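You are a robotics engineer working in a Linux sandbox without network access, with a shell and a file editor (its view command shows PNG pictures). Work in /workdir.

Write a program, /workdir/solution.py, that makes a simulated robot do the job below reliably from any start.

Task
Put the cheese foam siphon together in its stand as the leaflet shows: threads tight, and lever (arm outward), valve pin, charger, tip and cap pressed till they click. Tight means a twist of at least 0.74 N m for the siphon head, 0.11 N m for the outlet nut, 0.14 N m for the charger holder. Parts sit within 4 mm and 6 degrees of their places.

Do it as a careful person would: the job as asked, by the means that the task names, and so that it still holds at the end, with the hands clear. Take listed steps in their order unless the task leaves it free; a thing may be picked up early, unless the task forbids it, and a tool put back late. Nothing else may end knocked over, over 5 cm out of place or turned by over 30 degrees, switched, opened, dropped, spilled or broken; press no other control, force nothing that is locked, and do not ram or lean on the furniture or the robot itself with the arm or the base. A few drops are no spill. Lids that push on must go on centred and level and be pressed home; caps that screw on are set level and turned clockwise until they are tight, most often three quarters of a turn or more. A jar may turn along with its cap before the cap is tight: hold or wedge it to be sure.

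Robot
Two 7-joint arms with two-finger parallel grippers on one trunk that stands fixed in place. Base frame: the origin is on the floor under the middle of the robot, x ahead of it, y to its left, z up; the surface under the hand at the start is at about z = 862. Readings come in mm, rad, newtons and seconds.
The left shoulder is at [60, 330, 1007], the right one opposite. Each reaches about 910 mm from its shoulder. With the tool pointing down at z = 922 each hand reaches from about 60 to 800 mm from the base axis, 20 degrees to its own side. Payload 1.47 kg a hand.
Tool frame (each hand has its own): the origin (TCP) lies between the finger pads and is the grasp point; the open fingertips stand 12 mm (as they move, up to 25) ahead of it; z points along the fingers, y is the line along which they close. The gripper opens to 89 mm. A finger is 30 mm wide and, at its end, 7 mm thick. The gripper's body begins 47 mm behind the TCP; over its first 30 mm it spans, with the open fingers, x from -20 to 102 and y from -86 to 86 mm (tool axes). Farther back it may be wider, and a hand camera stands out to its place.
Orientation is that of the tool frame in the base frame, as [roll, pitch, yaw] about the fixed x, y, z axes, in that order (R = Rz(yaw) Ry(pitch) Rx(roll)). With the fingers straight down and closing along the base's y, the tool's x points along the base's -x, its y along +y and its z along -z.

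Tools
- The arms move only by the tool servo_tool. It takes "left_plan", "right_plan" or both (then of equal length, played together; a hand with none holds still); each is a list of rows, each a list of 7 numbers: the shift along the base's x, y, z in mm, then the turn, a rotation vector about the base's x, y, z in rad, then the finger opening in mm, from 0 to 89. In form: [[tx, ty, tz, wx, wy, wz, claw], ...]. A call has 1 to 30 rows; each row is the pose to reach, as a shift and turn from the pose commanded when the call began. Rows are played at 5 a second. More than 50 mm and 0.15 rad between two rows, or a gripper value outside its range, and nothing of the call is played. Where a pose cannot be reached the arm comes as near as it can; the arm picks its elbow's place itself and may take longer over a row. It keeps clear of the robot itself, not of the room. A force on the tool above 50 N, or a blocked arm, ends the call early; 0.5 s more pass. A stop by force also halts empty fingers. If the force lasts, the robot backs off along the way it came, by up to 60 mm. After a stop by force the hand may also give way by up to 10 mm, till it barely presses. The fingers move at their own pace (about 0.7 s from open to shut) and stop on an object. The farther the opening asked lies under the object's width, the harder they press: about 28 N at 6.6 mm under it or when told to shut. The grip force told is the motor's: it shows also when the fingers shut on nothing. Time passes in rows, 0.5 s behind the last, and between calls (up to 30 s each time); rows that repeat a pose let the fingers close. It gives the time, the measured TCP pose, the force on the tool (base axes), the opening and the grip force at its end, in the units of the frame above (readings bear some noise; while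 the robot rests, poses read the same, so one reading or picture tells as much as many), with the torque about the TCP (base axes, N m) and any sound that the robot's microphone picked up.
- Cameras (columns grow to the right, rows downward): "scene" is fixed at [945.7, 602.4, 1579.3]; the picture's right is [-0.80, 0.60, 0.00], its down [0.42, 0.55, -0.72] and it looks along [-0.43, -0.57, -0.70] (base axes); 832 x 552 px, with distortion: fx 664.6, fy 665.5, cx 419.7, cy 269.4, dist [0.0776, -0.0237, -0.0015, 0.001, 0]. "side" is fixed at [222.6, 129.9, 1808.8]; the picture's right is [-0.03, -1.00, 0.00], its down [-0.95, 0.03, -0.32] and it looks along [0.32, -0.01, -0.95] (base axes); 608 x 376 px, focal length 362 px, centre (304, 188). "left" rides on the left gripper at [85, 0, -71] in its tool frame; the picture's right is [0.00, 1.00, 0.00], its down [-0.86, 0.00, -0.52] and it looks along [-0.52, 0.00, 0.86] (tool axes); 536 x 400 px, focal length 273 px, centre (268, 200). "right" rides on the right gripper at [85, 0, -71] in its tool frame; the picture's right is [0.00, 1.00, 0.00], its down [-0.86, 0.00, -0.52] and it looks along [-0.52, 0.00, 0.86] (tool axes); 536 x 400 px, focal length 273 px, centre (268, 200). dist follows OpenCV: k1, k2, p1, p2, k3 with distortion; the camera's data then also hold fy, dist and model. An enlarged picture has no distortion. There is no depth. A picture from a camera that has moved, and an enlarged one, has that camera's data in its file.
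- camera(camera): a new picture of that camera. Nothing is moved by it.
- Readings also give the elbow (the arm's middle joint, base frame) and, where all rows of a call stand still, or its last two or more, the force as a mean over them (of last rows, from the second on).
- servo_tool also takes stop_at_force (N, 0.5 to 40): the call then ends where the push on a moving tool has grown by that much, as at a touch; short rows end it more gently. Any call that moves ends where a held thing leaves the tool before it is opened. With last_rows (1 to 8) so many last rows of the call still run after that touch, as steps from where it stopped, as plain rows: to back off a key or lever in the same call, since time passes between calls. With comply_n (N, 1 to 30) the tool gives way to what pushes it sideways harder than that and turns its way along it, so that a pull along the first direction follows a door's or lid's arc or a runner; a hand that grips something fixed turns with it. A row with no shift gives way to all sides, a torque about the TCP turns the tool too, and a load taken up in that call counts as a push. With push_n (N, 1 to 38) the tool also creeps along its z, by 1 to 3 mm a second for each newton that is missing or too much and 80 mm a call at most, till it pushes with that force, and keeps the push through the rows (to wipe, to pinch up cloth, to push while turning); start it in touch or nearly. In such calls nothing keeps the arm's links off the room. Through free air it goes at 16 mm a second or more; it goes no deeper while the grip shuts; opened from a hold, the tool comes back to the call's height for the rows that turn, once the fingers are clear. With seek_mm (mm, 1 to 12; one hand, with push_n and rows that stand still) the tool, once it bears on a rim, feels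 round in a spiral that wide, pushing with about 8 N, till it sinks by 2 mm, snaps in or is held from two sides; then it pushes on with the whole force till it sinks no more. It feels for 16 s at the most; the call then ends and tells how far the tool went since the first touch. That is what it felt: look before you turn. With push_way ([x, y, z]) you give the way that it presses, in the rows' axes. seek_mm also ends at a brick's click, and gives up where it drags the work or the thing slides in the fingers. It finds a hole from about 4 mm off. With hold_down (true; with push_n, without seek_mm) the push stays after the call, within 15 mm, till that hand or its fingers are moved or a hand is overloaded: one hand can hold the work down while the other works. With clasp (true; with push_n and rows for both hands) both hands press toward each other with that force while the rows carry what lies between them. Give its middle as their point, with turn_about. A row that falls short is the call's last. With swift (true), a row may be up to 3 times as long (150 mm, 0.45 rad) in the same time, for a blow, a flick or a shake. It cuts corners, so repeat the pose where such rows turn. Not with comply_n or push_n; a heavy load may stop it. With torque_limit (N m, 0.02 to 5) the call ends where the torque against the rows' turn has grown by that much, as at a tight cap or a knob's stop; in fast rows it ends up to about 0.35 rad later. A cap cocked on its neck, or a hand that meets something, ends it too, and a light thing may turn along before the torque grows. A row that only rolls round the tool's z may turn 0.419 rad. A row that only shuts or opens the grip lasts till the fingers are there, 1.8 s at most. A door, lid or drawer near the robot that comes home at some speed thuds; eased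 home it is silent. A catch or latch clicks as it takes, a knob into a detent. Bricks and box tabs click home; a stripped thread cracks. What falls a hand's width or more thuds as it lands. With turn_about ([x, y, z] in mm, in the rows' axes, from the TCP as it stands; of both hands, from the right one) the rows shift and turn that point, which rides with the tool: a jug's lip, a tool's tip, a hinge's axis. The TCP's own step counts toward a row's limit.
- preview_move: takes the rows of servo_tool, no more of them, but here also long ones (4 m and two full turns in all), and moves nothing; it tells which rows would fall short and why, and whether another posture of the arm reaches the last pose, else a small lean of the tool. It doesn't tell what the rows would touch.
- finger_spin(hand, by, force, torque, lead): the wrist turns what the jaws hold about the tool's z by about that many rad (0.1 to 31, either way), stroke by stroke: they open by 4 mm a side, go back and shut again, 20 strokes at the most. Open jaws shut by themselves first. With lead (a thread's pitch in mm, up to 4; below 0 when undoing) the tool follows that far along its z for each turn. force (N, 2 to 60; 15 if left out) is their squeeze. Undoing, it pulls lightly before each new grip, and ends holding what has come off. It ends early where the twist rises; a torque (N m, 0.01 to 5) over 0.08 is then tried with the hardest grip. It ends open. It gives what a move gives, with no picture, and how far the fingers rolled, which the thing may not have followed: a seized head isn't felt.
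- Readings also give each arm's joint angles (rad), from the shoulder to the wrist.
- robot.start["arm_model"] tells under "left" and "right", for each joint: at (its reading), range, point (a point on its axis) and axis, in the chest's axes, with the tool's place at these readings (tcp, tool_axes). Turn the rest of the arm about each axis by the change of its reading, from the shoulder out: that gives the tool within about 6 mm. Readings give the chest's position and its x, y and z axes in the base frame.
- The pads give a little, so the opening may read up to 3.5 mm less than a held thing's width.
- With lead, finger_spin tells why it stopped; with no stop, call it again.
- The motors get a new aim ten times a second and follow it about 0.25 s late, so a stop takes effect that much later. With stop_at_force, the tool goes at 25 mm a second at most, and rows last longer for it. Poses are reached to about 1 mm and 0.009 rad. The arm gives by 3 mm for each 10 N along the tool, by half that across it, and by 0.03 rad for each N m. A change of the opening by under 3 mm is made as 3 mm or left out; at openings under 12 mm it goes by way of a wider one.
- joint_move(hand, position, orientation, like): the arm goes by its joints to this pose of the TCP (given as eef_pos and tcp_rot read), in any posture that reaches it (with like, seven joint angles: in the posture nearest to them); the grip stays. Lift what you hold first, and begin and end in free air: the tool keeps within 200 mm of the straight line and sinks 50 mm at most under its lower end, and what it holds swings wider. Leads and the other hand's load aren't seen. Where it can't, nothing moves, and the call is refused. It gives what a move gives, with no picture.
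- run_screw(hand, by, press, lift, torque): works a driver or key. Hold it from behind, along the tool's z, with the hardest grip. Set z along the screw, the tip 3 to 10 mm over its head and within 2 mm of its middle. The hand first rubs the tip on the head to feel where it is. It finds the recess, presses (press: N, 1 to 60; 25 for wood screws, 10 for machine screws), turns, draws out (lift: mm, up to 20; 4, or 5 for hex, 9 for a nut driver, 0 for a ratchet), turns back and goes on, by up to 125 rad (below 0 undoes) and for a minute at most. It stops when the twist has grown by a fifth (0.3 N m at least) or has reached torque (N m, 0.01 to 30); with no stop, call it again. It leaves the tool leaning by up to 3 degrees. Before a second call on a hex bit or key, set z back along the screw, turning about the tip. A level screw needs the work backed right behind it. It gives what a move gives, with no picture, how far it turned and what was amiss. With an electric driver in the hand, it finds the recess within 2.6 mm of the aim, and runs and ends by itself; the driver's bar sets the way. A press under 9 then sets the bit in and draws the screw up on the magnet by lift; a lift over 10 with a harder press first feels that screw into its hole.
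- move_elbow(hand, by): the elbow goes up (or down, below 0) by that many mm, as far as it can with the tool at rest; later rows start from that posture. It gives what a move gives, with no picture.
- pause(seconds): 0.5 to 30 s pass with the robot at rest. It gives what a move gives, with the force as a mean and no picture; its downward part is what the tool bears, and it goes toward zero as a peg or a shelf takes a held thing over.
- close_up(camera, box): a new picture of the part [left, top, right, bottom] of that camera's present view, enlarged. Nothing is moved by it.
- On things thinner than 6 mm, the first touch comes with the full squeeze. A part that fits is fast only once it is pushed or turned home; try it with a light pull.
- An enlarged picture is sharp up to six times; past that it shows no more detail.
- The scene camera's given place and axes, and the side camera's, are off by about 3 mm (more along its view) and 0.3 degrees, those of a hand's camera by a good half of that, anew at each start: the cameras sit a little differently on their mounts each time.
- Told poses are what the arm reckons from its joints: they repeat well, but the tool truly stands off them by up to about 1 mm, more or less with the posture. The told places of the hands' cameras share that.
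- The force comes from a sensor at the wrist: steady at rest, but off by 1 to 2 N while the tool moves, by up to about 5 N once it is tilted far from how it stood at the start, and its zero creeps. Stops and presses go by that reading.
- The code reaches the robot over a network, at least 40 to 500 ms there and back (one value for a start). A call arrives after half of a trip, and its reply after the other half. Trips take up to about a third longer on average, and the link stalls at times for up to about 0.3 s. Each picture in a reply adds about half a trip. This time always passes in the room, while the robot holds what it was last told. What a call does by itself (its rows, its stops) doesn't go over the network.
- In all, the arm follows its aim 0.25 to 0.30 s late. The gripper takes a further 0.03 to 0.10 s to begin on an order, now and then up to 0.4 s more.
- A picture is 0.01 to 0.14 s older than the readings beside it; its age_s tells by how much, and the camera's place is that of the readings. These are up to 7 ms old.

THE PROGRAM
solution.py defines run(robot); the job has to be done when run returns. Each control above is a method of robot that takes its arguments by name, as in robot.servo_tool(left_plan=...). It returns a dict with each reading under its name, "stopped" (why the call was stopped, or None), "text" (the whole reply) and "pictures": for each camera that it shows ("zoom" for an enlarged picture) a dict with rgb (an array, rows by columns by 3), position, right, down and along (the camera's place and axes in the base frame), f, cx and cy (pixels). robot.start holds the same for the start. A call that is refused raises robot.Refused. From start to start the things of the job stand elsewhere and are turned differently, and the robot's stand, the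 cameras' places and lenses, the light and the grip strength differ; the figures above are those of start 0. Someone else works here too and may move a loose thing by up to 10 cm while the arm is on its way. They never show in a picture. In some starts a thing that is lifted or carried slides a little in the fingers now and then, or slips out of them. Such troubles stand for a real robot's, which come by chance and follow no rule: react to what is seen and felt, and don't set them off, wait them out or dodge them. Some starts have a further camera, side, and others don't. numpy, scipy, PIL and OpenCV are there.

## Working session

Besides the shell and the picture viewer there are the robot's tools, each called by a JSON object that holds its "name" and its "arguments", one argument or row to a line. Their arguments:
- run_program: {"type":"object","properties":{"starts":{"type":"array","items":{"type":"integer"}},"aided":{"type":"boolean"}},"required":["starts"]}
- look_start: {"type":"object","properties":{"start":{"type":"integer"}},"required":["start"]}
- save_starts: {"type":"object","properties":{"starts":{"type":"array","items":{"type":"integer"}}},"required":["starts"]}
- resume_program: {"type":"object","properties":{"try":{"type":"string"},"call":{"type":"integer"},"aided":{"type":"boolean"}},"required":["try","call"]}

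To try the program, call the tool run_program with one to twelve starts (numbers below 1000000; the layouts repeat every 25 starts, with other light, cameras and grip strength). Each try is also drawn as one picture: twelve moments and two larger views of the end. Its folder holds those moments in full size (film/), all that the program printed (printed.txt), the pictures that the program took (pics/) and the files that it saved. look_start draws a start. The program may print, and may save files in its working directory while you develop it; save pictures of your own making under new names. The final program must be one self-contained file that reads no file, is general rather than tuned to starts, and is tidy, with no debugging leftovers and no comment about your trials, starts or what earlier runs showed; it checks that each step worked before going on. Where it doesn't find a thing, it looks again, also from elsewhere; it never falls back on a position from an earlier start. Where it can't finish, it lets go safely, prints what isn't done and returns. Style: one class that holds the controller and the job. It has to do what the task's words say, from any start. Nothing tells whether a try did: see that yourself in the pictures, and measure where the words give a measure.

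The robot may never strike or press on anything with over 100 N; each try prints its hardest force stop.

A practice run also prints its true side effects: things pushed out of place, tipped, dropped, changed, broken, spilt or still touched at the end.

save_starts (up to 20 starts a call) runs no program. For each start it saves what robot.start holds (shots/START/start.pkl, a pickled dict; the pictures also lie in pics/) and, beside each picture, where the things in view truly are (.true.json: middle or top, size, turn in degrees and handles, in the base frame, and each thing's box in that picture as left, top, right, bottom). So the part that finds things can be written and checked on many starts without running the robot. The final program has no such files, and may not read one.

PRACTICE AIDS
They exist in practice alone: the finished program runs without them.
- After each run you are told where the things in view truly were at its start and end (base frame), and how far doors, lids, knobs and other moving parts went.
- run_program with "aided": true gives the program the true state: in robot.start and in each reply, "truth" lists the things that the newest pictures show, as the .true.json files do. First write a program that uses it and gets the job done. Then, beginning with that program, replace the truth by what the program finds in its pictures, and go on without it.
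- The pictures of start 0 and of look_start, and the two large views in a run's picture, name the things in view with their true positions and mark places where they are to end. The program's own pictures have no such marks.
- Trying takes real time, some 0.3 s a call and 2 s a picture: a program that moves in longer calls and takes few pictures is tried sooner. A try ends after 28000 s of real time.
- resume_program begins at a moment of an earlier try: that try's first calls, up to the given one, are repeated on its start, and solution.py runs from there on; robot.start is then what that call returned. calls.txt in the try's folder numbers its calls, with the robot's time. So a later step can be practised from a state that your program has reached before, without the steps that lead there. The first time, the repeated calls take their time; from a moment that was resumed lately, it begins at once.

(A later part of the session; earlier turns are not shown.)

```bash
cd /workdir; cat src/3_see.py src/4_fit.py
```

```text
    # ------------------------------------------------------------------ pictures

    @staticmethod
    def camera_pose(picture):
        pose = shift(picture["position"])
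        pose[:3, :3] = np.c_[picture["right"], picture["down"], picture["along"]]
        return pose

    def develop(self, camera, picture):
        """Make a view of a picture: its logarithmic colours, its true pose and where the hands stood."""
        rgb, pose = picture["rgb"], self.camera_pose(picture)
        focal, centre = picture["f"], np.array([picture["cx"], picture["cy"]]) - 0.5
        if "dist" in picture:
            ideal = np.array([[focal, 0, centre[0]], [0, focal, centre[1]], [0, 0, 1]])
            real = ideal.copy()
            real[1, 1] = picture.get("fy", focal)
            rgb = cv2.undistort(rgb, real, np.array(picture["dist"], float), None, ideal)
        if camera in HANDS:
            pose = shift(self.tool(camera)[:3, :3] @ self.mount_error[camera]) @ pose
        return {"camera": camera, "rgb": rgb, "pose": pose, "focal": focal, "centre": centre,
                "hands": {hand: self.stance(hand) for hand in HANDS}}

    def shoot(self, camera, point=None, radius=None):
        """A new view from the camera: its whole picture, or enlarged round a point."""
        if point is None:
            return self.develop(camera, self.command("camera", camera=camera)["pictures"][camera])
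        lens = self.lenses[camera]
        pose = self.tool(camera) @ self.mount[camera] if camera in HANDS else self.camera_pose(lens)
        local = carry(inverse(pose), point)
        whole = np.array(lens["rgb"].shape[1::-1])
        half = whole * np.clip(lens["f"] * radius * size(local) / local[2] ** 2 / whole[1], 1 / 12, 0.49)
        middle = np.clip(lens["f"] * local[:2] / local[2] + (lens["cx"], lens["cy"]), half, whole - half)
        box = [int(round(v)) for v in np.r_[middle - half, middle + half]]
        return self.develop(camera, self.command("close_up", camera=camera, box=box)["pictures"]["zoom"])

    def scan(self, camera):
        """A new view of the camera's whole picture, twice as fine."""
        height, width = (count // 2 for count in self.lenses[camera]["rgb"].shape[:2])
        tiles = [[self.command("close_up", camera=camera, box=[x, y, x + width, y + height])["pictures"]["zoom"]
                  for x in (0, width)] for y in (0, height)]
        rgb = np.vstack([np.hstack([tile["rgb"] for tile in row]) for row in tiles])
        view = self.develop(camera, dict(tiles[0][0], rgb=rgb))
        if camera not in self.mat_colour:
            spots = self.mat_spots(6, -15)
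            colours = self.sample(rgb, self.project(view, spots[self.in_sight(view, spots)])[None])
            self.mat_colour[camera] = np.median(colours[0], 0).astype(np.float32)
        return view

    def mat_spots(self, step, beyond):
        """Points all over the mat, and so far beyond its edge."""
        x, y = grid(*(np.arange(-half, half, step) for half in MAT_HALF + beyond))
        spots = carry(self.mat, np.c_[x, y, 0 * x])
        return np.c_[spots[:, :2], self.floor(spots)]

    @staticmethod
    def project(view, points):
        local = (points - place(view["pose"])) @ view["pose"][:3, :3]
        return view["focal"] * local[..., :2] / np.maximum(local[..., 2:], 1) + view["centre"]

    @staticmethod
    def sample(image, pixels):
        return cv2.remap(image, pixels.astype(np.float32), None, cv2.INTER_LINEAR)

    def in_sight(self, view, points):
        """Whether the points lie inside the picture and are not hidden by a hand or an arm."""
        pixels = self.project(view, points)
        seen = ((pixels > 2) & (pixels < np.array(view["rgb"].shape[1::-1]) - 3)).all(-1)
        for hand, stance in view["hands"].items():
            seen &= ~self.hand_cut(points, place(view["pose"]), stance, hand == view["camera"])
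        return seen

    def stance(self, hand):
        return self.tool(hand), self.opening(hand), np.c_[self.arm_balls(hand, self.joints(hand))[1:]]

    def hand_cut(self, points, eye, stance, fingers_only=False):
        """Whether the line from each point to the eye passes through a hand or its arm."""
        tool, opening, arm = stance
        boxes = hand_boxes(opening)[:4 if fingers_only else None]
        cut = [boxes_cut(carry(inverse(tool), points) * mirror, carry(inverse(tool), eye) * mirror, boxes)
               for mirror in ((1, 1, 1), (1, -1, 1))]
        return np.any(cut if fingers_only else cut + [self.balls_cut(points, eye, arm)], 0)

    @staticmethod
    def balls_cut(points, eye, balls):
        """Whether the line from each point to the eye passes through one of the balls."""
        middles = balls[:, :3] - eye
        along = unit(points - eye) @ middles.T
        return ((dot(middles, middles) - along ** 2 < balls[:, 3] ** 2) & (along > 0)
                & (along < size(points - eye)[:, None])).any(1)

    def aim(self, hand, point, azimuth, elevation, distance, roll, rise):
        """Tool poses whose camera sees the point from that side, by rise above the picture's middle."""
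        eyes = point + np.asarray(distance)[..., None] * heading(azimuth, elevation)
        return (shift(eyes) @ turn(Z, azimuth + np.pi / 2) @ turn(X, -np.pi / 2 - elevation) @ turn(Z, roll)
                @ turn(X, -rise) @ inverse(self.mount[hand]))

    def find_mat(self, views):
        """Lay the mat's rectangle over what is green in the views; its x points away from the robot."""
        step, count = 4.0, 300
        x, y = np.meshgrid(np.arange(count) * step, (np.arange(count) - count / 2) * step)
        points = np.stack([x, y, np.full_like(x, MAT_Z)], -1)
        votes = np.zeros(x.shape, np.float32)
        for view in views:
            shade = np.log(cv2.GaussianBlur(view["rgb"], (0, 0), 1.5).astype(np.float32) + 12)
            green = shade @ np.float32([-0.5, 1, -0.5])
            green = self.sample(((green > 0.05) & (green < 0.3)).astype(np.float32), self.project(view, points))
            votes += (green - 0.35) * self.in_sight(view, points.reshape(-1, 3)).reshape(x.shape)
        best = []
        for degrees in range(-90, 90):
            spin = cv2.getRotationMatrix2D((count / 2, count / 2), degrees, 1)
            cover = cv2.blur(cv2.warpAffine(votes, spin, (count, count)), tuple(int(v) | 1 for v in 2 * MAT_HALF / step))
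            _, score, _, spot = cv2.minMaxLoc(cover)
            best.append((score, degrees, *(cv2.invertAffineTransform(spin) @ (*spot, 1))))
        score, degrees, column, row = max(best)
        self.mat = shift(column * step, (row - count / 2) * step, MAT_Z) @ turn(Z, np.radians(degrees))
        return score > 0.3

    def overlook(self, hand, point, height=380):
        """Hold the hand's camera high over the point; tells whether it got there."""
        azimuth, elevation, roll, rise = grid(circle(12), (1.55, 1.35, 1.15, 0.95), circle(12), (0.05, 0.2))
        return self.reach(hand, self.aim(hand, point, azimuth, elevation, height, roll, rise),
                          5 * (1.55 - elevation) + 2 * rise, room=20) is not None

    # ------------------------------------------------------------------ fitting shapes to pictures

    @staticmethod
    def pieces(name):
        return [(profile, shift(foot) @ turn(Y, lean))
                for profile, foot, lean in COMPOUNDS.get(name, [(name, (0, 0, 0), 0)])]

    def skin(self, name):
        """Samples all over a thing: (place, tangent, both sides' normals), length, crease or not, and colour."""
        if ("skin", name) in self.cache:
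            return self.cache["skin", name]
        step = max(self.extent(name)[1] / 14, 1.0)
        facet = turn(Z, np.pi / FACETS)[:3, :3]
        samples = []
        for profile, local in self.pieces(name):
            corners = np.array([(r, 0, z) for r, z, _ in PROFILES[profile]], float)
            colours = [colour for _, _, colour in PROFILES[profile][:-1]]
            sides = np.diff(corners, axis=0)
            normals = unit(np.cross(Y, sides))
            section = []
            for i, (corner, side, normal) in enumerate(zip(corners, sides, normals)):
                count = int(np.ceil(size(side) / step))
                section += [((corner + side * (k + 0.5) / count, unit(side), facet @ normal, normal @ facet),
                             size(side) / count, False, colours[i] or "") for k in range(count)]
                crease = dot(normals[i - 1], normal) < 0.85 or colours[i - 1] != colours[i]
                section.append(((corner, Y, normals[i - 1], normal), 2 * np.pi * corner[0] / FACETS, crease, ""))
            for spin in local @ turn(Z, circle(FACETS)):
                samples += [(np.dot(frame, spin[:3, :3].T) + np.outer((1, 0, 0, 0), place(spin)), *rest)
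                            for frame, *rest in section if rest[0] > 0]
        for low, high, colour in BOXES.get(name, []):
            middle, half = np.add(high, low) / 2, np.subtract(high, low) / 2
            for (way, one, two), a, b in itertools.product(((X, Y, Z), (Y, Z, X), (Z, X, Y)), (1, -1), (1, -1)):
                for along in np.arange(step / 4 - half @ way, half @ way, step / 2):
                    spot = middle + along * way + half * a * one
                    samples += [((spot + half * b * two, way, a * one, b * two), step / 2, True, ""),
                                ((spot + half * b * two * 0.6, way, a * one, a * one), step / 2, False, colour)]
        self.cache["skin", name] = [np.array(column) for column in zip(*samples)]
        return self.cache["skin", name]

    def extent(self, name):
        """A thing's middle, in its own frame, and how far it reaches from there."""
        if ("extent", name) not in self.cache:
            balls = self.balls(name)
            middle = ((balls[:, :3] - balls[:, 3:]).min(0) + (balls[:, :3] + balls[:, 3:]).max(0)) / 2
            middle = np.where(abs(middle) < 2, 0, middle)
            self.cache["extent", name] = middle, (size(balls[:, :3] - middle) + balls[:, 3]).max()
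        return self.cache["extent", name]

    def hidden(self, points, eye, things):
        """Whether one of the things (name: pose) stands between each point and the eye."""
        covered = np.zeros(len(points), bool)
        for name, pose in things.items():
            middle, reach = self.extent(name)
            behind = points + unit(points - eye) * reach
            if not self.balls_cut(behind, eye, np.array([(*carry(pose, middle), reach + 4)])).any():
                continue
            for low, high, _ in BOXES.get(name, []):
                covered |= boxes_cut(carry(inverse(pose), points), carry(inverse(pose), eye), np.array([(low, high)]))
            for profile, local in self.pieces(name):
                into = inverse(pose @ local)
                covered |= profile_cut(carry(into, points), carry(into, eye), PROFILES[profile])
        return covered

    def outline(self, name, pose, eye):
        """The thing's edges as seen from the eye, in its own frame: places, tangents, normals and weights."""
        frames, lengths, creases, _ = self.skin(name)
        eye = carry(inverse(pose), eye)
        facing = dot(frames[:, 2:], eye - frames[:, :1]) > 0
        rim = facing[:, 0] != facing[:, 1]
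        chosen = np.flatnonzero(rim | (facing[:, 0] & creases))
        normals = unit(frames[:, 2] + frames[:, 3])
        chosen = chosen[~self.hidden(frames[chosen, 0] + 0.2 * normals[chosen], eye, {name: np.eye(4)})]
        return frames[chosen, 0], frames[chosen, 1], normals[chosen], (lengths * (0.4 + 0.6 * rim))[chosen]

    @staticmethod
    def slopes(view):
        """Per pixel: how steeply the colour changes (1 is a faint edge), and the doubled direction of that."""
        if "slopes" not in view:
            shade = np.log(view["rgb"].astype(np.float32) + 15)
            light = shade.mean(2, keepdims=True)
            layers = np.dstack([cv2.GaussianBlur(light, (0, 0), 0.9), 2 * cv2.GaussianBlur(shade - light, (0, 0), 1.5)])
            across, down = (cv2.Sobel(layers, -1, *order, scale=1 / 8) for order in ((1, 0), (0, 1)))
            xx, yy, xy = dot(across, across), dot(down, down), dot(across, down)
            steep = np.sqrt(xx + yy) + 1e-6
            view["slopes"] = np.dstack([steep / (0.008 + 2 * np.median(steep)), (xx - yy) / steep ** 2, 2 * xy / steep ** 2])
        return view["slopes"]

    def edges_near(self, view, pixels, normals, span):
        """The clearest edges along each normal: how many pixels off they lie, and how clear they are (0 to 1)."""
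        steps = np.arange(-span, span + 1)
        slopes = self.sample(self.slopes(view), pixels[:, None] + steps[:, None] * normals[:, None])
        steep = slopes[..., 0]
        before, here, after = steep[:, :-2], steep[:, 1:-1], steep[:, 2:]
        aligned = dot(slopes[:, 1:-1, 1:], heading(2 * bearing(normals))[:, None, :2])
        clarity = (here > before) * (here >= after) * here ** 2 / (here ** 2 + 1) * np.clip(2.5 * aligned - 1.3, 0, 1)
        offsets = steps[1:-1] + 0.5 * (before - after) / np.minimum(before + after - 2 * here, -1e-3)
        best = np.argsort(-clarity * (1 - 0.4 * abs(steps[1:-1]) / span), 1)[:, :6]
        return np.take_along_axis(offsets, best, 1), np.take_along_axis(clarity, best, 1)

    def levers(self, view, points, normals, pivot):
        """How many pixels the points go along their normals for a shift and for a turn about the pivot."""
        pull = np.stack([dot(self.project(view, points + 0.01 * way) - self.project(view, points), normals)
                         for way in (X, Y, Z)], -1) / 0.01
        return np.c_[pull, np.cross(points - pivot, pull)]

    def match(self, view, edges_at, pose, middle, spread):
        """Move a shape onto the view's edges, within the spread; returns a sighting or None."""
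        total, sighting, start = np.zeros(6), None, pose
        for share, tries in ((1.0, 40), (0.3, 16), (0.0, 1)):
            own, tangents, weights = edges_at(pose)
            if len(own) < 15:
                return None
            points, weights = carry(pose, own), weights / weights.sum()
            pixels = self.project(view, points)
            normals = unit(self.project(view, carry(pose, own + 0.01 * tangents)) - pixels)[:, ::-1] * (1, -1)
            levers = self.levers(view, points, normals, carry(pose, middle)) @ spread
            fine = max(0.2 * view["focal"] / size(points.mean(0) - place(view["pose"])), 1.0)
            play = share * np.sqrt(weights @ dot(levers, levers))
            offsets, clarity = self.edges_near(view, pixels, normals, int(min(2.5 * play + 4 * fine + 2, 110)))
            moves = share * np.random.default_rng(0).normal(size=(tries, 6)) * (np.arange(tries) > 0)[:, None]
            for width in np.geomspace(max(0.35 * play, 1.5 * fine), fine, 8):
                misses = offsets - (moves @ levers.T)[..., None]
                trust = clarity / (1 + (misses / width) ** 2) ** 2
                nearest = trust.argmax(-1)[..., None]
                trust, misses = (np.take_along_axis(a, nearest, -1)[..., 0] for a in (trust, misses))
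                targets = dot(pixels, normals) + moves @ levers.T + misses
                weighted = levers.T * (30 * weights * trust / width ** 2)[:, None]
                moves += np.linalg.solve(weighted @ levers + np.eye(6),
                                         weighted @ misses[..., None] - (total + moves)[..., None])[..., 0]
            best = np.argmax(trust @ weights - 0.004 * dot(total + moves, total + moves))
            total += moves[best]
            pose = displaced(start, middle, spread @ total)
            sighting = {"view": view, "pose": pose, "points": own, "normals": normals, "targets": targets[best],
                        "weights": 30 * weights * trust[best] / fine ** 2, "score": trust[best] @ weights}
        return sighting

    def sight(self, view, group, spread):
        """Find a rigid group of things (name: pose) in the view; the sighting tells the pose of the first."""
        first, pose = next(iter(group.items()))
        within = {name: inverse(pose) @ own for name, own in group.items()}
        others = {name: own for name, own in self.scene().items() if name not in group}
        eye = place(view["pose"])
        shown = []

        def edges_at(guess):
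            found, things = [], {name: guess @ local for name, local in within.items()}
            for name, local in within.items():
                points, tangents, normals, weights = self.outline(name, things[name], eye)
                outside = carry(things[name], points + 0.3 * normals)
                rest = {other: own for other, own in {**others, **things}.items() if other != name}
                seen = self.in_sight(view, outside) & ~self.hidden(outside, eye, rest)
                found.append((carry(local, points), tangents @ local[:3, :3].T, weights, seen))
            points, tangents, weights, seen = (np.concatenate(column) for column in zip(*found))
            shown.append(weights[seen].sum() / weights.sum())
            return points[seen], tangents[seen], weights[seen]

        sighting = self.match(view, edges_at, pose, self.extent(first)[0], spread)
        return dict(sighting or {"score": 0.0, "pose": pose}, name=first, shown=shown[-1])

    def scene(self):
        """The poses of all things, those in the hands included."""
        carried = {load[0]: self.tool(hand) @ load[1] for hand, load in self.held.items() if load}
        return {**self.poses, **carried}

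    def middle(self, name, pose=None):
        return carry(self.poses[name] if pose is None else pose, self.extent(name)[0])
```

```bash
cd /workdir; cat src/5_find.py src/6_take.py
```

```text
    # ------------------------------------------------------------------ finding things

    def tint(self, view, colour):
        """Per pixel: how much it looks like this colour (0 to 1)."""
        if colour not in view:
            ratio = cv2.GaussianBlur(view["rgb"].astype(np.float32), (0, 0), 0.9) / self.mat_colour[view["camera"]]
            usual, spread = np.float32(COLOURS[colour])
            off = (np.log(ratio + 0.08) @ SHADES.T - usual) / spread
            view[colour] = 1 / (1 + dot(off, off) ** 3)
        return view[colour]

    def ridges(self, view, slack):
        """For eight directions: how clear an edge of that direction is within slack pixels."""
        if ("ridges", slack) not in view:
            slopes = self.slopes(view)
            steep = slopes[..., 0]
            crest = np.clip(3 * steep / cv2.dilate(steep, np.ones((3, 3))) - 2, 0, 1) * steep ** 2 / (steep ** 2 + 2)
            reach = cv2.getStructuringElement(cv2.MORPH_ELLIPSE, (2 * slack + 1,) * 2)
            view["ridges", slack] = np.stack([cv2.blur(cv2.dilate(
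                crest * np.clip(2.5 * slopes[..., 1:] @ np.float32(way[:2]) - 1.2, 0, 1), reach), (3, 3))
                for way in heading(circle(8))])
        return view["ridges", slack]

    def sketch(self, name, pose, eye):
        """A few points of a thing as seen from about there: on its edges (with tangents), faces and around it."""
        middle, reach = self.extent(name)
        way = carry(inverse(pose), eye) - middle
        key = name, tuple(np.round(5 * unit(way))), round(2 * np.log(size(way)))
        if key not in self.cache:
            points, tangents, normals, weights = self.outline(name, pose, eye)
            frames, lengths, _, colours = self.skin(name)
            facing = dot(frames[:, 2], unit(middle + way - frames[:, 0]))
            faces = np.flatnonzero((colours != "") & (facing > 0.35))
            faces = faces[evenly(lengths[faces] * facing[faces], 90)]
            faces = faces[~self.hidden(frames[faces, 0] + 0.3 * frames[faces, 2], middle + way, {name: np.eye(4)})]
            edges, faces = evenly(weights, 60), faces[::1 + len(faces) // 40]
            rays = unit(points[edges] - middle - way)
            aside = unit(np.cross(rays, tangents[edges]))
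            around = points[edges] + aside * np.sign(dot(aside, normals[edges]))[:, None] * (2.5 + reach / 20)
            around = around[~self.hidden(around + 2 * reach * rays, middle + way, {name: np.eye(4)})]
            self.cache[key] = points[edges], tangents[edges], frames[faces, 0], colours[faces], around
        return self.cache[key]

    def likeness(self, view, name, pose, offsets):
        """How well the view's colours suit the thing at the pose, shifted by each of the offsets (0 to 1)."""
        _, _, faces, colours, _ = self.sketch(name, pose, place(view["pose"]))
        pixels = self.project(view, carry(pose, faces) + offsets[:, None])
        return sum((self.sample(self.tint(view, colour), pixels[:, colours == colour]).sum(1)
                    for colour in set(colours)), np.zeros(len(offsets))) / max(len(faces), 1)

    def rests(self, name, odd=False):
        """The ways in which a thing usually lies on a level top, or all the other ways."""
        if name == "leaflet":
            return turn(Z, bearing(axis(self.mat, 0)) + np.arange(-0.36, 0.37, 0.04)) @ turn(Y, LEAFLET_LEAN)
        if name == "lever":
            roll, pitch = grid(circle(8), (-0.8, 0, 0.8)) if odd else ([np.pi / 2, -np.pi / 2], 0.09)
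            tilts = turn(Y, pitch) @ turn(X, roll)
        elif odd and name != "block":
            tilts = turn(Y, np.array([0, 0.12, 0.38, 0.5, 0.62, 1]) * np.pi)
        else:
            tilts = turn(Y, [0 if name in STANDING else np.pi / 2])
        found = []
        for tilt in tilts:
            level = shift(-carry(tilt, self.extent(name)[0])) @ tilt
            level[2, 3] -= carry(level, self.skin(name)[0][:, 0])[:, 2].min()
            round_about = abs(tilt[2, 2]) > 0.999 and name not in COMPOUNDS
            found += list(turn(Z, circle(1 if round_about else 48 if name == "block" else 24)) @ level)
        return found

    def guesses(self, view, name, near=None, odd=False):
        """Rough poses of a thing that suit the view, best first; near is a point and a distance."""
        middle, reach = self.extent(name)
        eye, step = place(view["pose"]), np.clip(reach / 8, 2, 5)
        spots = self.mat_spots(step, 130)
        x, y, _ = carry(inverse(self.mat), spots).T
        wanted = x > MAT_HALF[0] - 20 if name == "leaflet" else self.mat_margin(spots) > (-130 if odd else -8)
        if near:
            wanted &= size((spots - near[0])[:, :2]) < near[1]
        rests = self.rests(name, odd)
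        scale = view["focal"] / (eye[2] - MAT_Z)
        own = np.max([self.tint(view, colour) for colour in set(self.skin(name)[3]) - {""}], 0)
        middles = spots + carry(rests[len(rests) // 2], middle)
        pixels = np.round(self.project(view, middles)).astype(int)
        wanted &= ((pixels >= 0) & (pixels < own.shape[::-1])).all(1)
        wanted[wanted] = cv2.blur(own, (int(1.2 * min(reach, 70) * scale) | 1,) * 2).T[tuple(pixels[wanted].T)] > 0.1
        wanted[wanted] = ~self.hidden(middles[wanted] + 4 * Z, eye, {n: p for n, p in self.poses.items() if n != name})
        spots, cells = spots[wanted], (x // 90 * 100 + y // 90)[wanted]
        ridges = self.ridges(view, int(np.clip(round(0.6 * step * scale), 1, 8)))
        found = []
        for cell, rest in itertools.product(set(cells), rests):
            centre = spots[cells == cell].mean(0)
            pose, offsets = shift(centre) @ rest, spots[cells == cell] - centre
            colour = self.likeness(view, name, pose, offsets)
            offsets, colour = offsets[colour > 0.3], colour[colour > 0.3]
            if not len(offsets):
                continue
            points, tangents, _, _, around = self.sketch(name, pose, eye)
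            alike = self.sample(own, self.project(view, carry(pose, around) + offsets[:, None])).mean(1)
            along = self.project(view, carry(pose, points + tangents)) - self.project(view, carry(pose, points))
            ways = np.round((bearing(along) + np.pi / 2) * 8 / np.pi).astype(int) % 8
            pixels = np.round(self.project(view, carry(pose, points) + offsets[:, None])).astype(int)
            inside = np.clip(pixels, 0, np.array(ridges.shape[:0:-1]) - 1)
            edges = np.where((pixels == inside).all(-1), ridges[ways, inside[..., 1], inside[..., 0]], 0.2)
            scores = edges.mean(1) * colour * (1 - (0.4 if odd else 0.8) * alike)
            found += [(scores[i], offsets[i], pose) for i in np.argsort(-scores)[:4]]
        found.sort(key=lambda guess: -guess[0])
        return [(score, shift(offset) @ pose) for score, offset, pose in found[:400] if score > 0.08]

    def bunches(self, name, guesses):
        """The guesses sorted by place: for each place its best score and a few clearly different poses."""
        bunches = []
        for score, pose in guesses:
            apart = [size(self.middle(name, pose) - self.middle(name, poses[0])) for _, poses in bunches]
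            if min(apart, default=np.inf) > 0.5 * self.extent(name)[1] + 4:
                bunches.append((score, [pose]))
                continue
            poses = bunches[np.argmin(apart)][1]
            if all(size(twist(pose, other)) > 0.4 or size(place(pose) - place(other)) > 9 for other in poses[:12]):
                poses.append(pose)
        return bunches

    def judge(self, view, name, pose):
        """Fit a loose thing to the view from a rough pose; the sighting's worth counts edges and colours."""
        ray = unit(self.middle(name, pose) - place(view["pose"]))
        tilt = 0.015 if abs(pose[2, 2]) > 0.999 or name == "leaflet" else 0.12
        spread = np.diag([2.5, 2.5, 2.5, tilt, tilt, min(4 / self.extent(name)[1], 0.14)])
        spread[:3, :3] += 3 * np.outer(ray, ray)
        sighting = self.sight(view, {name: pose}, spread)
        colour = self.likeness(view, name, sighting["pose"], np.zeros((1, 3)))[0]
        return dict(sighting, worth=sighting["score"] * min(colour / 0.7, 1) * min(sighting["shown"] / 0.6, 1))

    def settled(self, name, pose, eye):
        """The pose, laid level and onto the mat or table where it is nearly so."""
        up = pose[2, :3]
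        rests = [(-0.135, np.sign(up[1]), -0.045)] if name == "lever" else [up * Z, up * (X + Y)]
        for rest in unit(np.array(rests)):
            if rest @ up > 0.988:
                pose = displaced(pose, self.extent(name)[0], np.r_[0, 0, 0, np.cross(pose[:3, :3] @ rest, Z)])
        points = carry(pose, self.skin(name)[0][:, 0])
        ray = self.middle(name, pose) - eye
        gap = points[:, 2].min() - self.floor(self.middle(name, pose))
        way = Z + 8 * unit(ray)[2] * unit(ray)
        return shift(-gap * way / way[2]) @ pose if gap < 1 + size(ray) / 70 and name != "leaflet" else pose

    def note(self, sighting):
        """Keep the pose of a sighted thing if the sighting is good; returns it if so."""
        if sighting["worth"] < 0.3:
            return None
        name = sighting["name"]
        self.poses[name] = self.settled(name, sighting["pose"], place(sighting["view"]["pose"]))
        return sighting

    def close_look(self, camera, name, pose):
        return self.shoot(camera, self.middle(name, pose), self.extent(name)[1] + 12)

    def find(self, name, views, near=None, odd=False):
        """Search the views for a thing and make sure of it on enlarged pictures; tells whether it is found."""
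        leads = [(score, view["camera"], poses) for view in views
                 for score, poses in self.bunches(name, self.guesses(view, name, near, odd))]
        sightings = []
        for _, camera, poses in sorted(leads, key=lambda lead: -lead[0])[:5]:
            view = self.close_look(camera, name, poses[0])
            best = max((self.judge(view, name, pose) for pose in poses[:12 if odd else 5]), key=WORTH)
            sightings += [best, self.judge(view, name, best["pose"])]
            if max(map(WORTH, sightings)) > 0.48:
                break
        return bool(sightings) and self.note(max(sightings, key=WORTH))

    def hunt(self, names):
        """Look over the mat from one place after another till these things are found; tells whether they are."""
        for name in names:
            self.poses.pop(name, None)
        for along, across, height in ((0, 165, 380), (110, 230, 300), (-100, 230, 300), (110, 0, 300), (-100, 0, 300)):
            views = []
            for hand in HANDS[:2 if across else 1]:
                point = carry(self.mat, np.array([along, across * np.sign(self.shoulder[hand][1]), 0]))
                if not across:
                    self.park(OTHER[hand])
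                if self.overlook(hand, point, height):
                    views.append(self.scan(hand))
            for odd, name in itertools.product((False, True), names):
                if name not in self.poses:
                    self.find(name, views, odd=odd)
            if all(name in self.poses for name in names):
                return True
        return False

    def find_leaflet(self):
        """Find the leaflet behind the mat, so as to keep clear of it."""
        point = carry(self.mat, np.array([MAT_HALF[0] + 110, 0, 110]))
        aside, elevation, roll = grid((-0.3, -0.15, 0, 0.15, 0.3), (0.6, 0.75, 0.9), (0, np.pi))
        for hand in HANDS:
            tools = self.aim(hand, point, bearing(-axis(self.mat, 0)) + aside, elevation, 450, roll, 0.15 + 0 * roll)
            self.park(OTHER[hand])
            if self.reach(hand, tools, 3 * abs(aside), room=20) is not None and self.find("leaflet", [self.scan(hand)]):
                return

    def calibrate(self, hand):
        """See the stand with the hand turned in several ways, to learn how the camera sits on its mount."""
        azimuth, elevation, roll = grid(circle(12), (0.9, 1.15, 1.4), circle(12))
        rows, values, tools = [np.c_[np.eye(3) / 4, np.zeros((3, 3))], 2 * np.eye(6)[5:]], [np.zeros(3), [2 * MAT_Z]], []
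        for _ in range(4):
            choices = self.aim(hand, self.middle("stand"), azimuth, elevation, 215, roll, 0.12 + 0 * roll)
            alike = sum((np.exp(np.sum(choices[:, :3, :3] * tool[:3, :3], (1, 2)) - 1) for tool in tools), 0 * roll)
            before = place(self.poses["stand"])
            sighting = self.reach(hand, choices, alike, room=20) is not None and self.look_again(hand, "stand")
            if not sighting:
                break
            if tools and size(place(self.poses["stand"]) - before) > 15:
                return self.calibrate(hand)
            tools.append(self.tool(hand))
            rows.append(np.c_[-tools[-1][:3, :3], np.eye(3)])
            values.append(place(sighting["pose"]))
        if tools:
            solution = np.linalg.lstsq(np.vstack(rows), np.concatenate(values), rcond=None)[0]
            self.mount_error[hand] = self.mount_error[hand] + solution[:3]
            self.poses["stand"] = shift(solution[3:])
        return len(tools) > 2

    def look_again(self, hand, name):
        """Check from where the hand is that a thing is still there, or near to it; tells whether it is seen."""
        pose = self.poses[name]
        sighting = self.judge(self.close_look(hand, name, pose), name, pose)
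        if sighting["worth"] > 0.48:
            return self.note(sighting)
        views = [self.scan(hand)]
        return (self.find(name, views, (place(pose), 160)) or self.note(sighting)
                or self.find(name, views, (place(pose), 80), odd=True))

    # ------------------------------------------------------------------ taking and setting down

    def grips(self, name, pose):
        """The ways to take a thing that has this pose: tool poses, widths, costs, and kinds (-1: can't set it in)."""
        found = []
        for handle, (height, width, deepest, aside, bare) in enumerate(HANDLES[name]):
            shaft = pose @ shift(ARM_END) @ turn(Y, ARM_SLANT) if name == "lever" else pose
            level = 0 if abs(shaft[2, 2]) > 0.95 else bearing(shaft[2])
            pitch, side, share, spin = grid(np.arange(-7, 8), (-1, 0, 1), (1, 0.6), circle(24))
            lean = pitch * np.pi / 12
            frames = (shaft @ shift(height * Z) @ turn(Z, level + spin) @ turn(Y, lean) @ turn(X, np.pi)
                      @ shift(side * aside, 0, 0))
            corners = carry(frames, np.array([(x, y * (width / 2 + 9), 0) for x in (-16, 16) for y in (-1, 1)]))
            room = (corners[..., 2] - self.floor(corners) - 0.7).min(-1) / np.maximum(-frames[:, 2, 2], 0.01)
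            depth = np.minimum(room, deepest) * share
            lowest = height - depth * np.cos(lean) - side * aside * np.sin(lean) - 16 * abs(np.sin(lean))
            cost = 2 * (1 - depth / deepest) + 0.15 * abs(side) + 0.3 * handle
            if name in STANDING and not handle:
                cost += 1.5 * abs(lean)
            usable = (depth > 0.35 * deepest) & (frames[:, 2, 2] < 0.01)
            if name == "lever":
                usable &= (side * pitch > 0) & (abs(pitch) > 4) & (abs(np.sin(2 * (level + spin))) < 0.6)
                cost += 0.5 * abs(abs(pitch) - 6)
            if name == "bottle":
                usable &= abs(pitch) > 3 if handle else lowest > 124
            kind = np.where(lowest >= bare, 45 * handle + 3 * (pitch + 7) + side + 1, -1)
            found.append((frames @ shift(0, 0, depth - tip_ahead(width)), width + 0 * cost,
                          np.where(usable, cost, np.inf), kind))
        return [np.concatenate(column) for column in zip(*found)]

    def seat(self, name):
        parent, spot, angle, _ = SEATS[name]
        return self.poses[parent] @ shift(spot) @ turn(Z, angle)

    def ways_in(self, name, within):
        """Routes that bring a part, held so, down onto its seat, and the options to rate them with."""
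        seat = self.seat(name)
        spins = turn(Z, bearing(axis(seat, 0)) + circle(24))
        routes = shift(0, 0, (SEATS[name][3] + 40, 0)) @ (shift(place(seat)) @ spins @ inverse(within))[:, None]
        beneath = [other for other in self.built if size(place(self.poses[other] - seat)[:2]) < 5]
        return routes, {"opening": HANDLES[name][-1][1] + 8, "room": 0.5,
                        "ignore": (name, SEATS[name][0], *beneath, *HANDS)}

    def plan_pick(self, name, hand, to_set_in=True):
        """The cost and the index of the best grip on a loose part, counting the way into its seat."""
        pose = self.poses[name]
        tools, widths, costs, kinds = self.grips(name, pose)
        chosen = np.flatnonzero(np.isfinite(costs) & ((kinds >= 0) | (not to_set_in)))
        routes = tools[chosen, None] @ shift(0, 0, (-55, -20, 0))
        best, later = (np.inf, None, None), {}
        for gap, room, extra in ((16, 1.5, 0), (7, 0.5, 1.5), (7, -3, 5)):
            if extra > best[0]:
                break
            opening = min(widths.max() + gap, 89)
            for cost, i, _ in self.rank(hand, routes, costs[chosen] + extra, opening, (name, *HANDS), room, keep=600):
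                index = chosen[i]
                if cost > best[0]:
                    break
                if to_set_in and kinds[index] not in later:
                    ways, options = self.ways_in(name, inverse(tools[index]) @ pose)
                    later[kinds[index]] = min(self.rank(hand, ways, **options), default=[np.inf])[0]
                best = min(best, (cost + later.get(kinds[index], 0), index, gap), key=lambda plan: plan[0])
        return best

    def pick(self, hand, name, index, gap):
        """Take a loose part by the planned grip; tells whether the hand has it."""
        tools, widths, _, _ = self.grips(name, self.poses[name])
        goal, width = tools[index], widths[index]
        self.park(OTHER[hand])
        self.nudge(hand, claw=width + gap)
        if self.reach(hand, (goal @ shift(0, 0, (-55, 0)))[None], ignore=(name,), room=-4) is None:
            return False
        for back in (55, 25):
            if not self.look_again(hand, name):
                del self.poses[name]
                return False
            tools, _, costs, _ = self.grips(name, self.poses[name])
            if size(place(tools[index] - goal)) > 12 or size(twist(goal, tools[index])) > 0.35 or costs[index] > 99:
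                return False
            goal = tools[index]
            self.slide(hand, goal @ shift(0, 0, -min(back - 5, 25)))
        self.slide(hand, goal @ shift(0, 0, -3), pace=5, stop_at_force=6)
        self.slide(hand, goal, pace=1.5, stop_at_force=5)
        if size(place(self.tool(hand) - goal)) < 3:
            self.nudge(hand, claw=SQUASHED.get(name, 0))
        if abs(self.opening(hand) - SQUASHED.get(name, width) + 1) < 3:
            self.held[hand] = name, inverse(self.tool(hand)) @ self.poses.pop(name)
            self.nudge(hand, 60 * unit(2 * Z - axis(goal)), pace=15)
            return self.holds(hand)
        self.nudge(hand, claw=width + gap)
        self.nudge(hand, -55 * axis(goal))
        return False

    def holds(self, hand):
        """Whether the hand still has its part; a lost part is forgotten."""
        if self.opening(hand) < 3 or self.state[hand + "_grasp_force"] < 1:
            self.held[hand] = None
        return bool(self.held[hand])

    def let_go(self, hand, back=45):
        """Open the fingers a little and draw the hand back."""
        tool = self.tool(hand)
        if self.held[hand]:
            name, within = self.held[hand]
            self.poses[name], self.held[hand] = tool @ within, None
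        self.nudge(hand, claw=self.opening(hand) + 11)
        self.nudge(hand, -back * axis(tool), pace=15)
```

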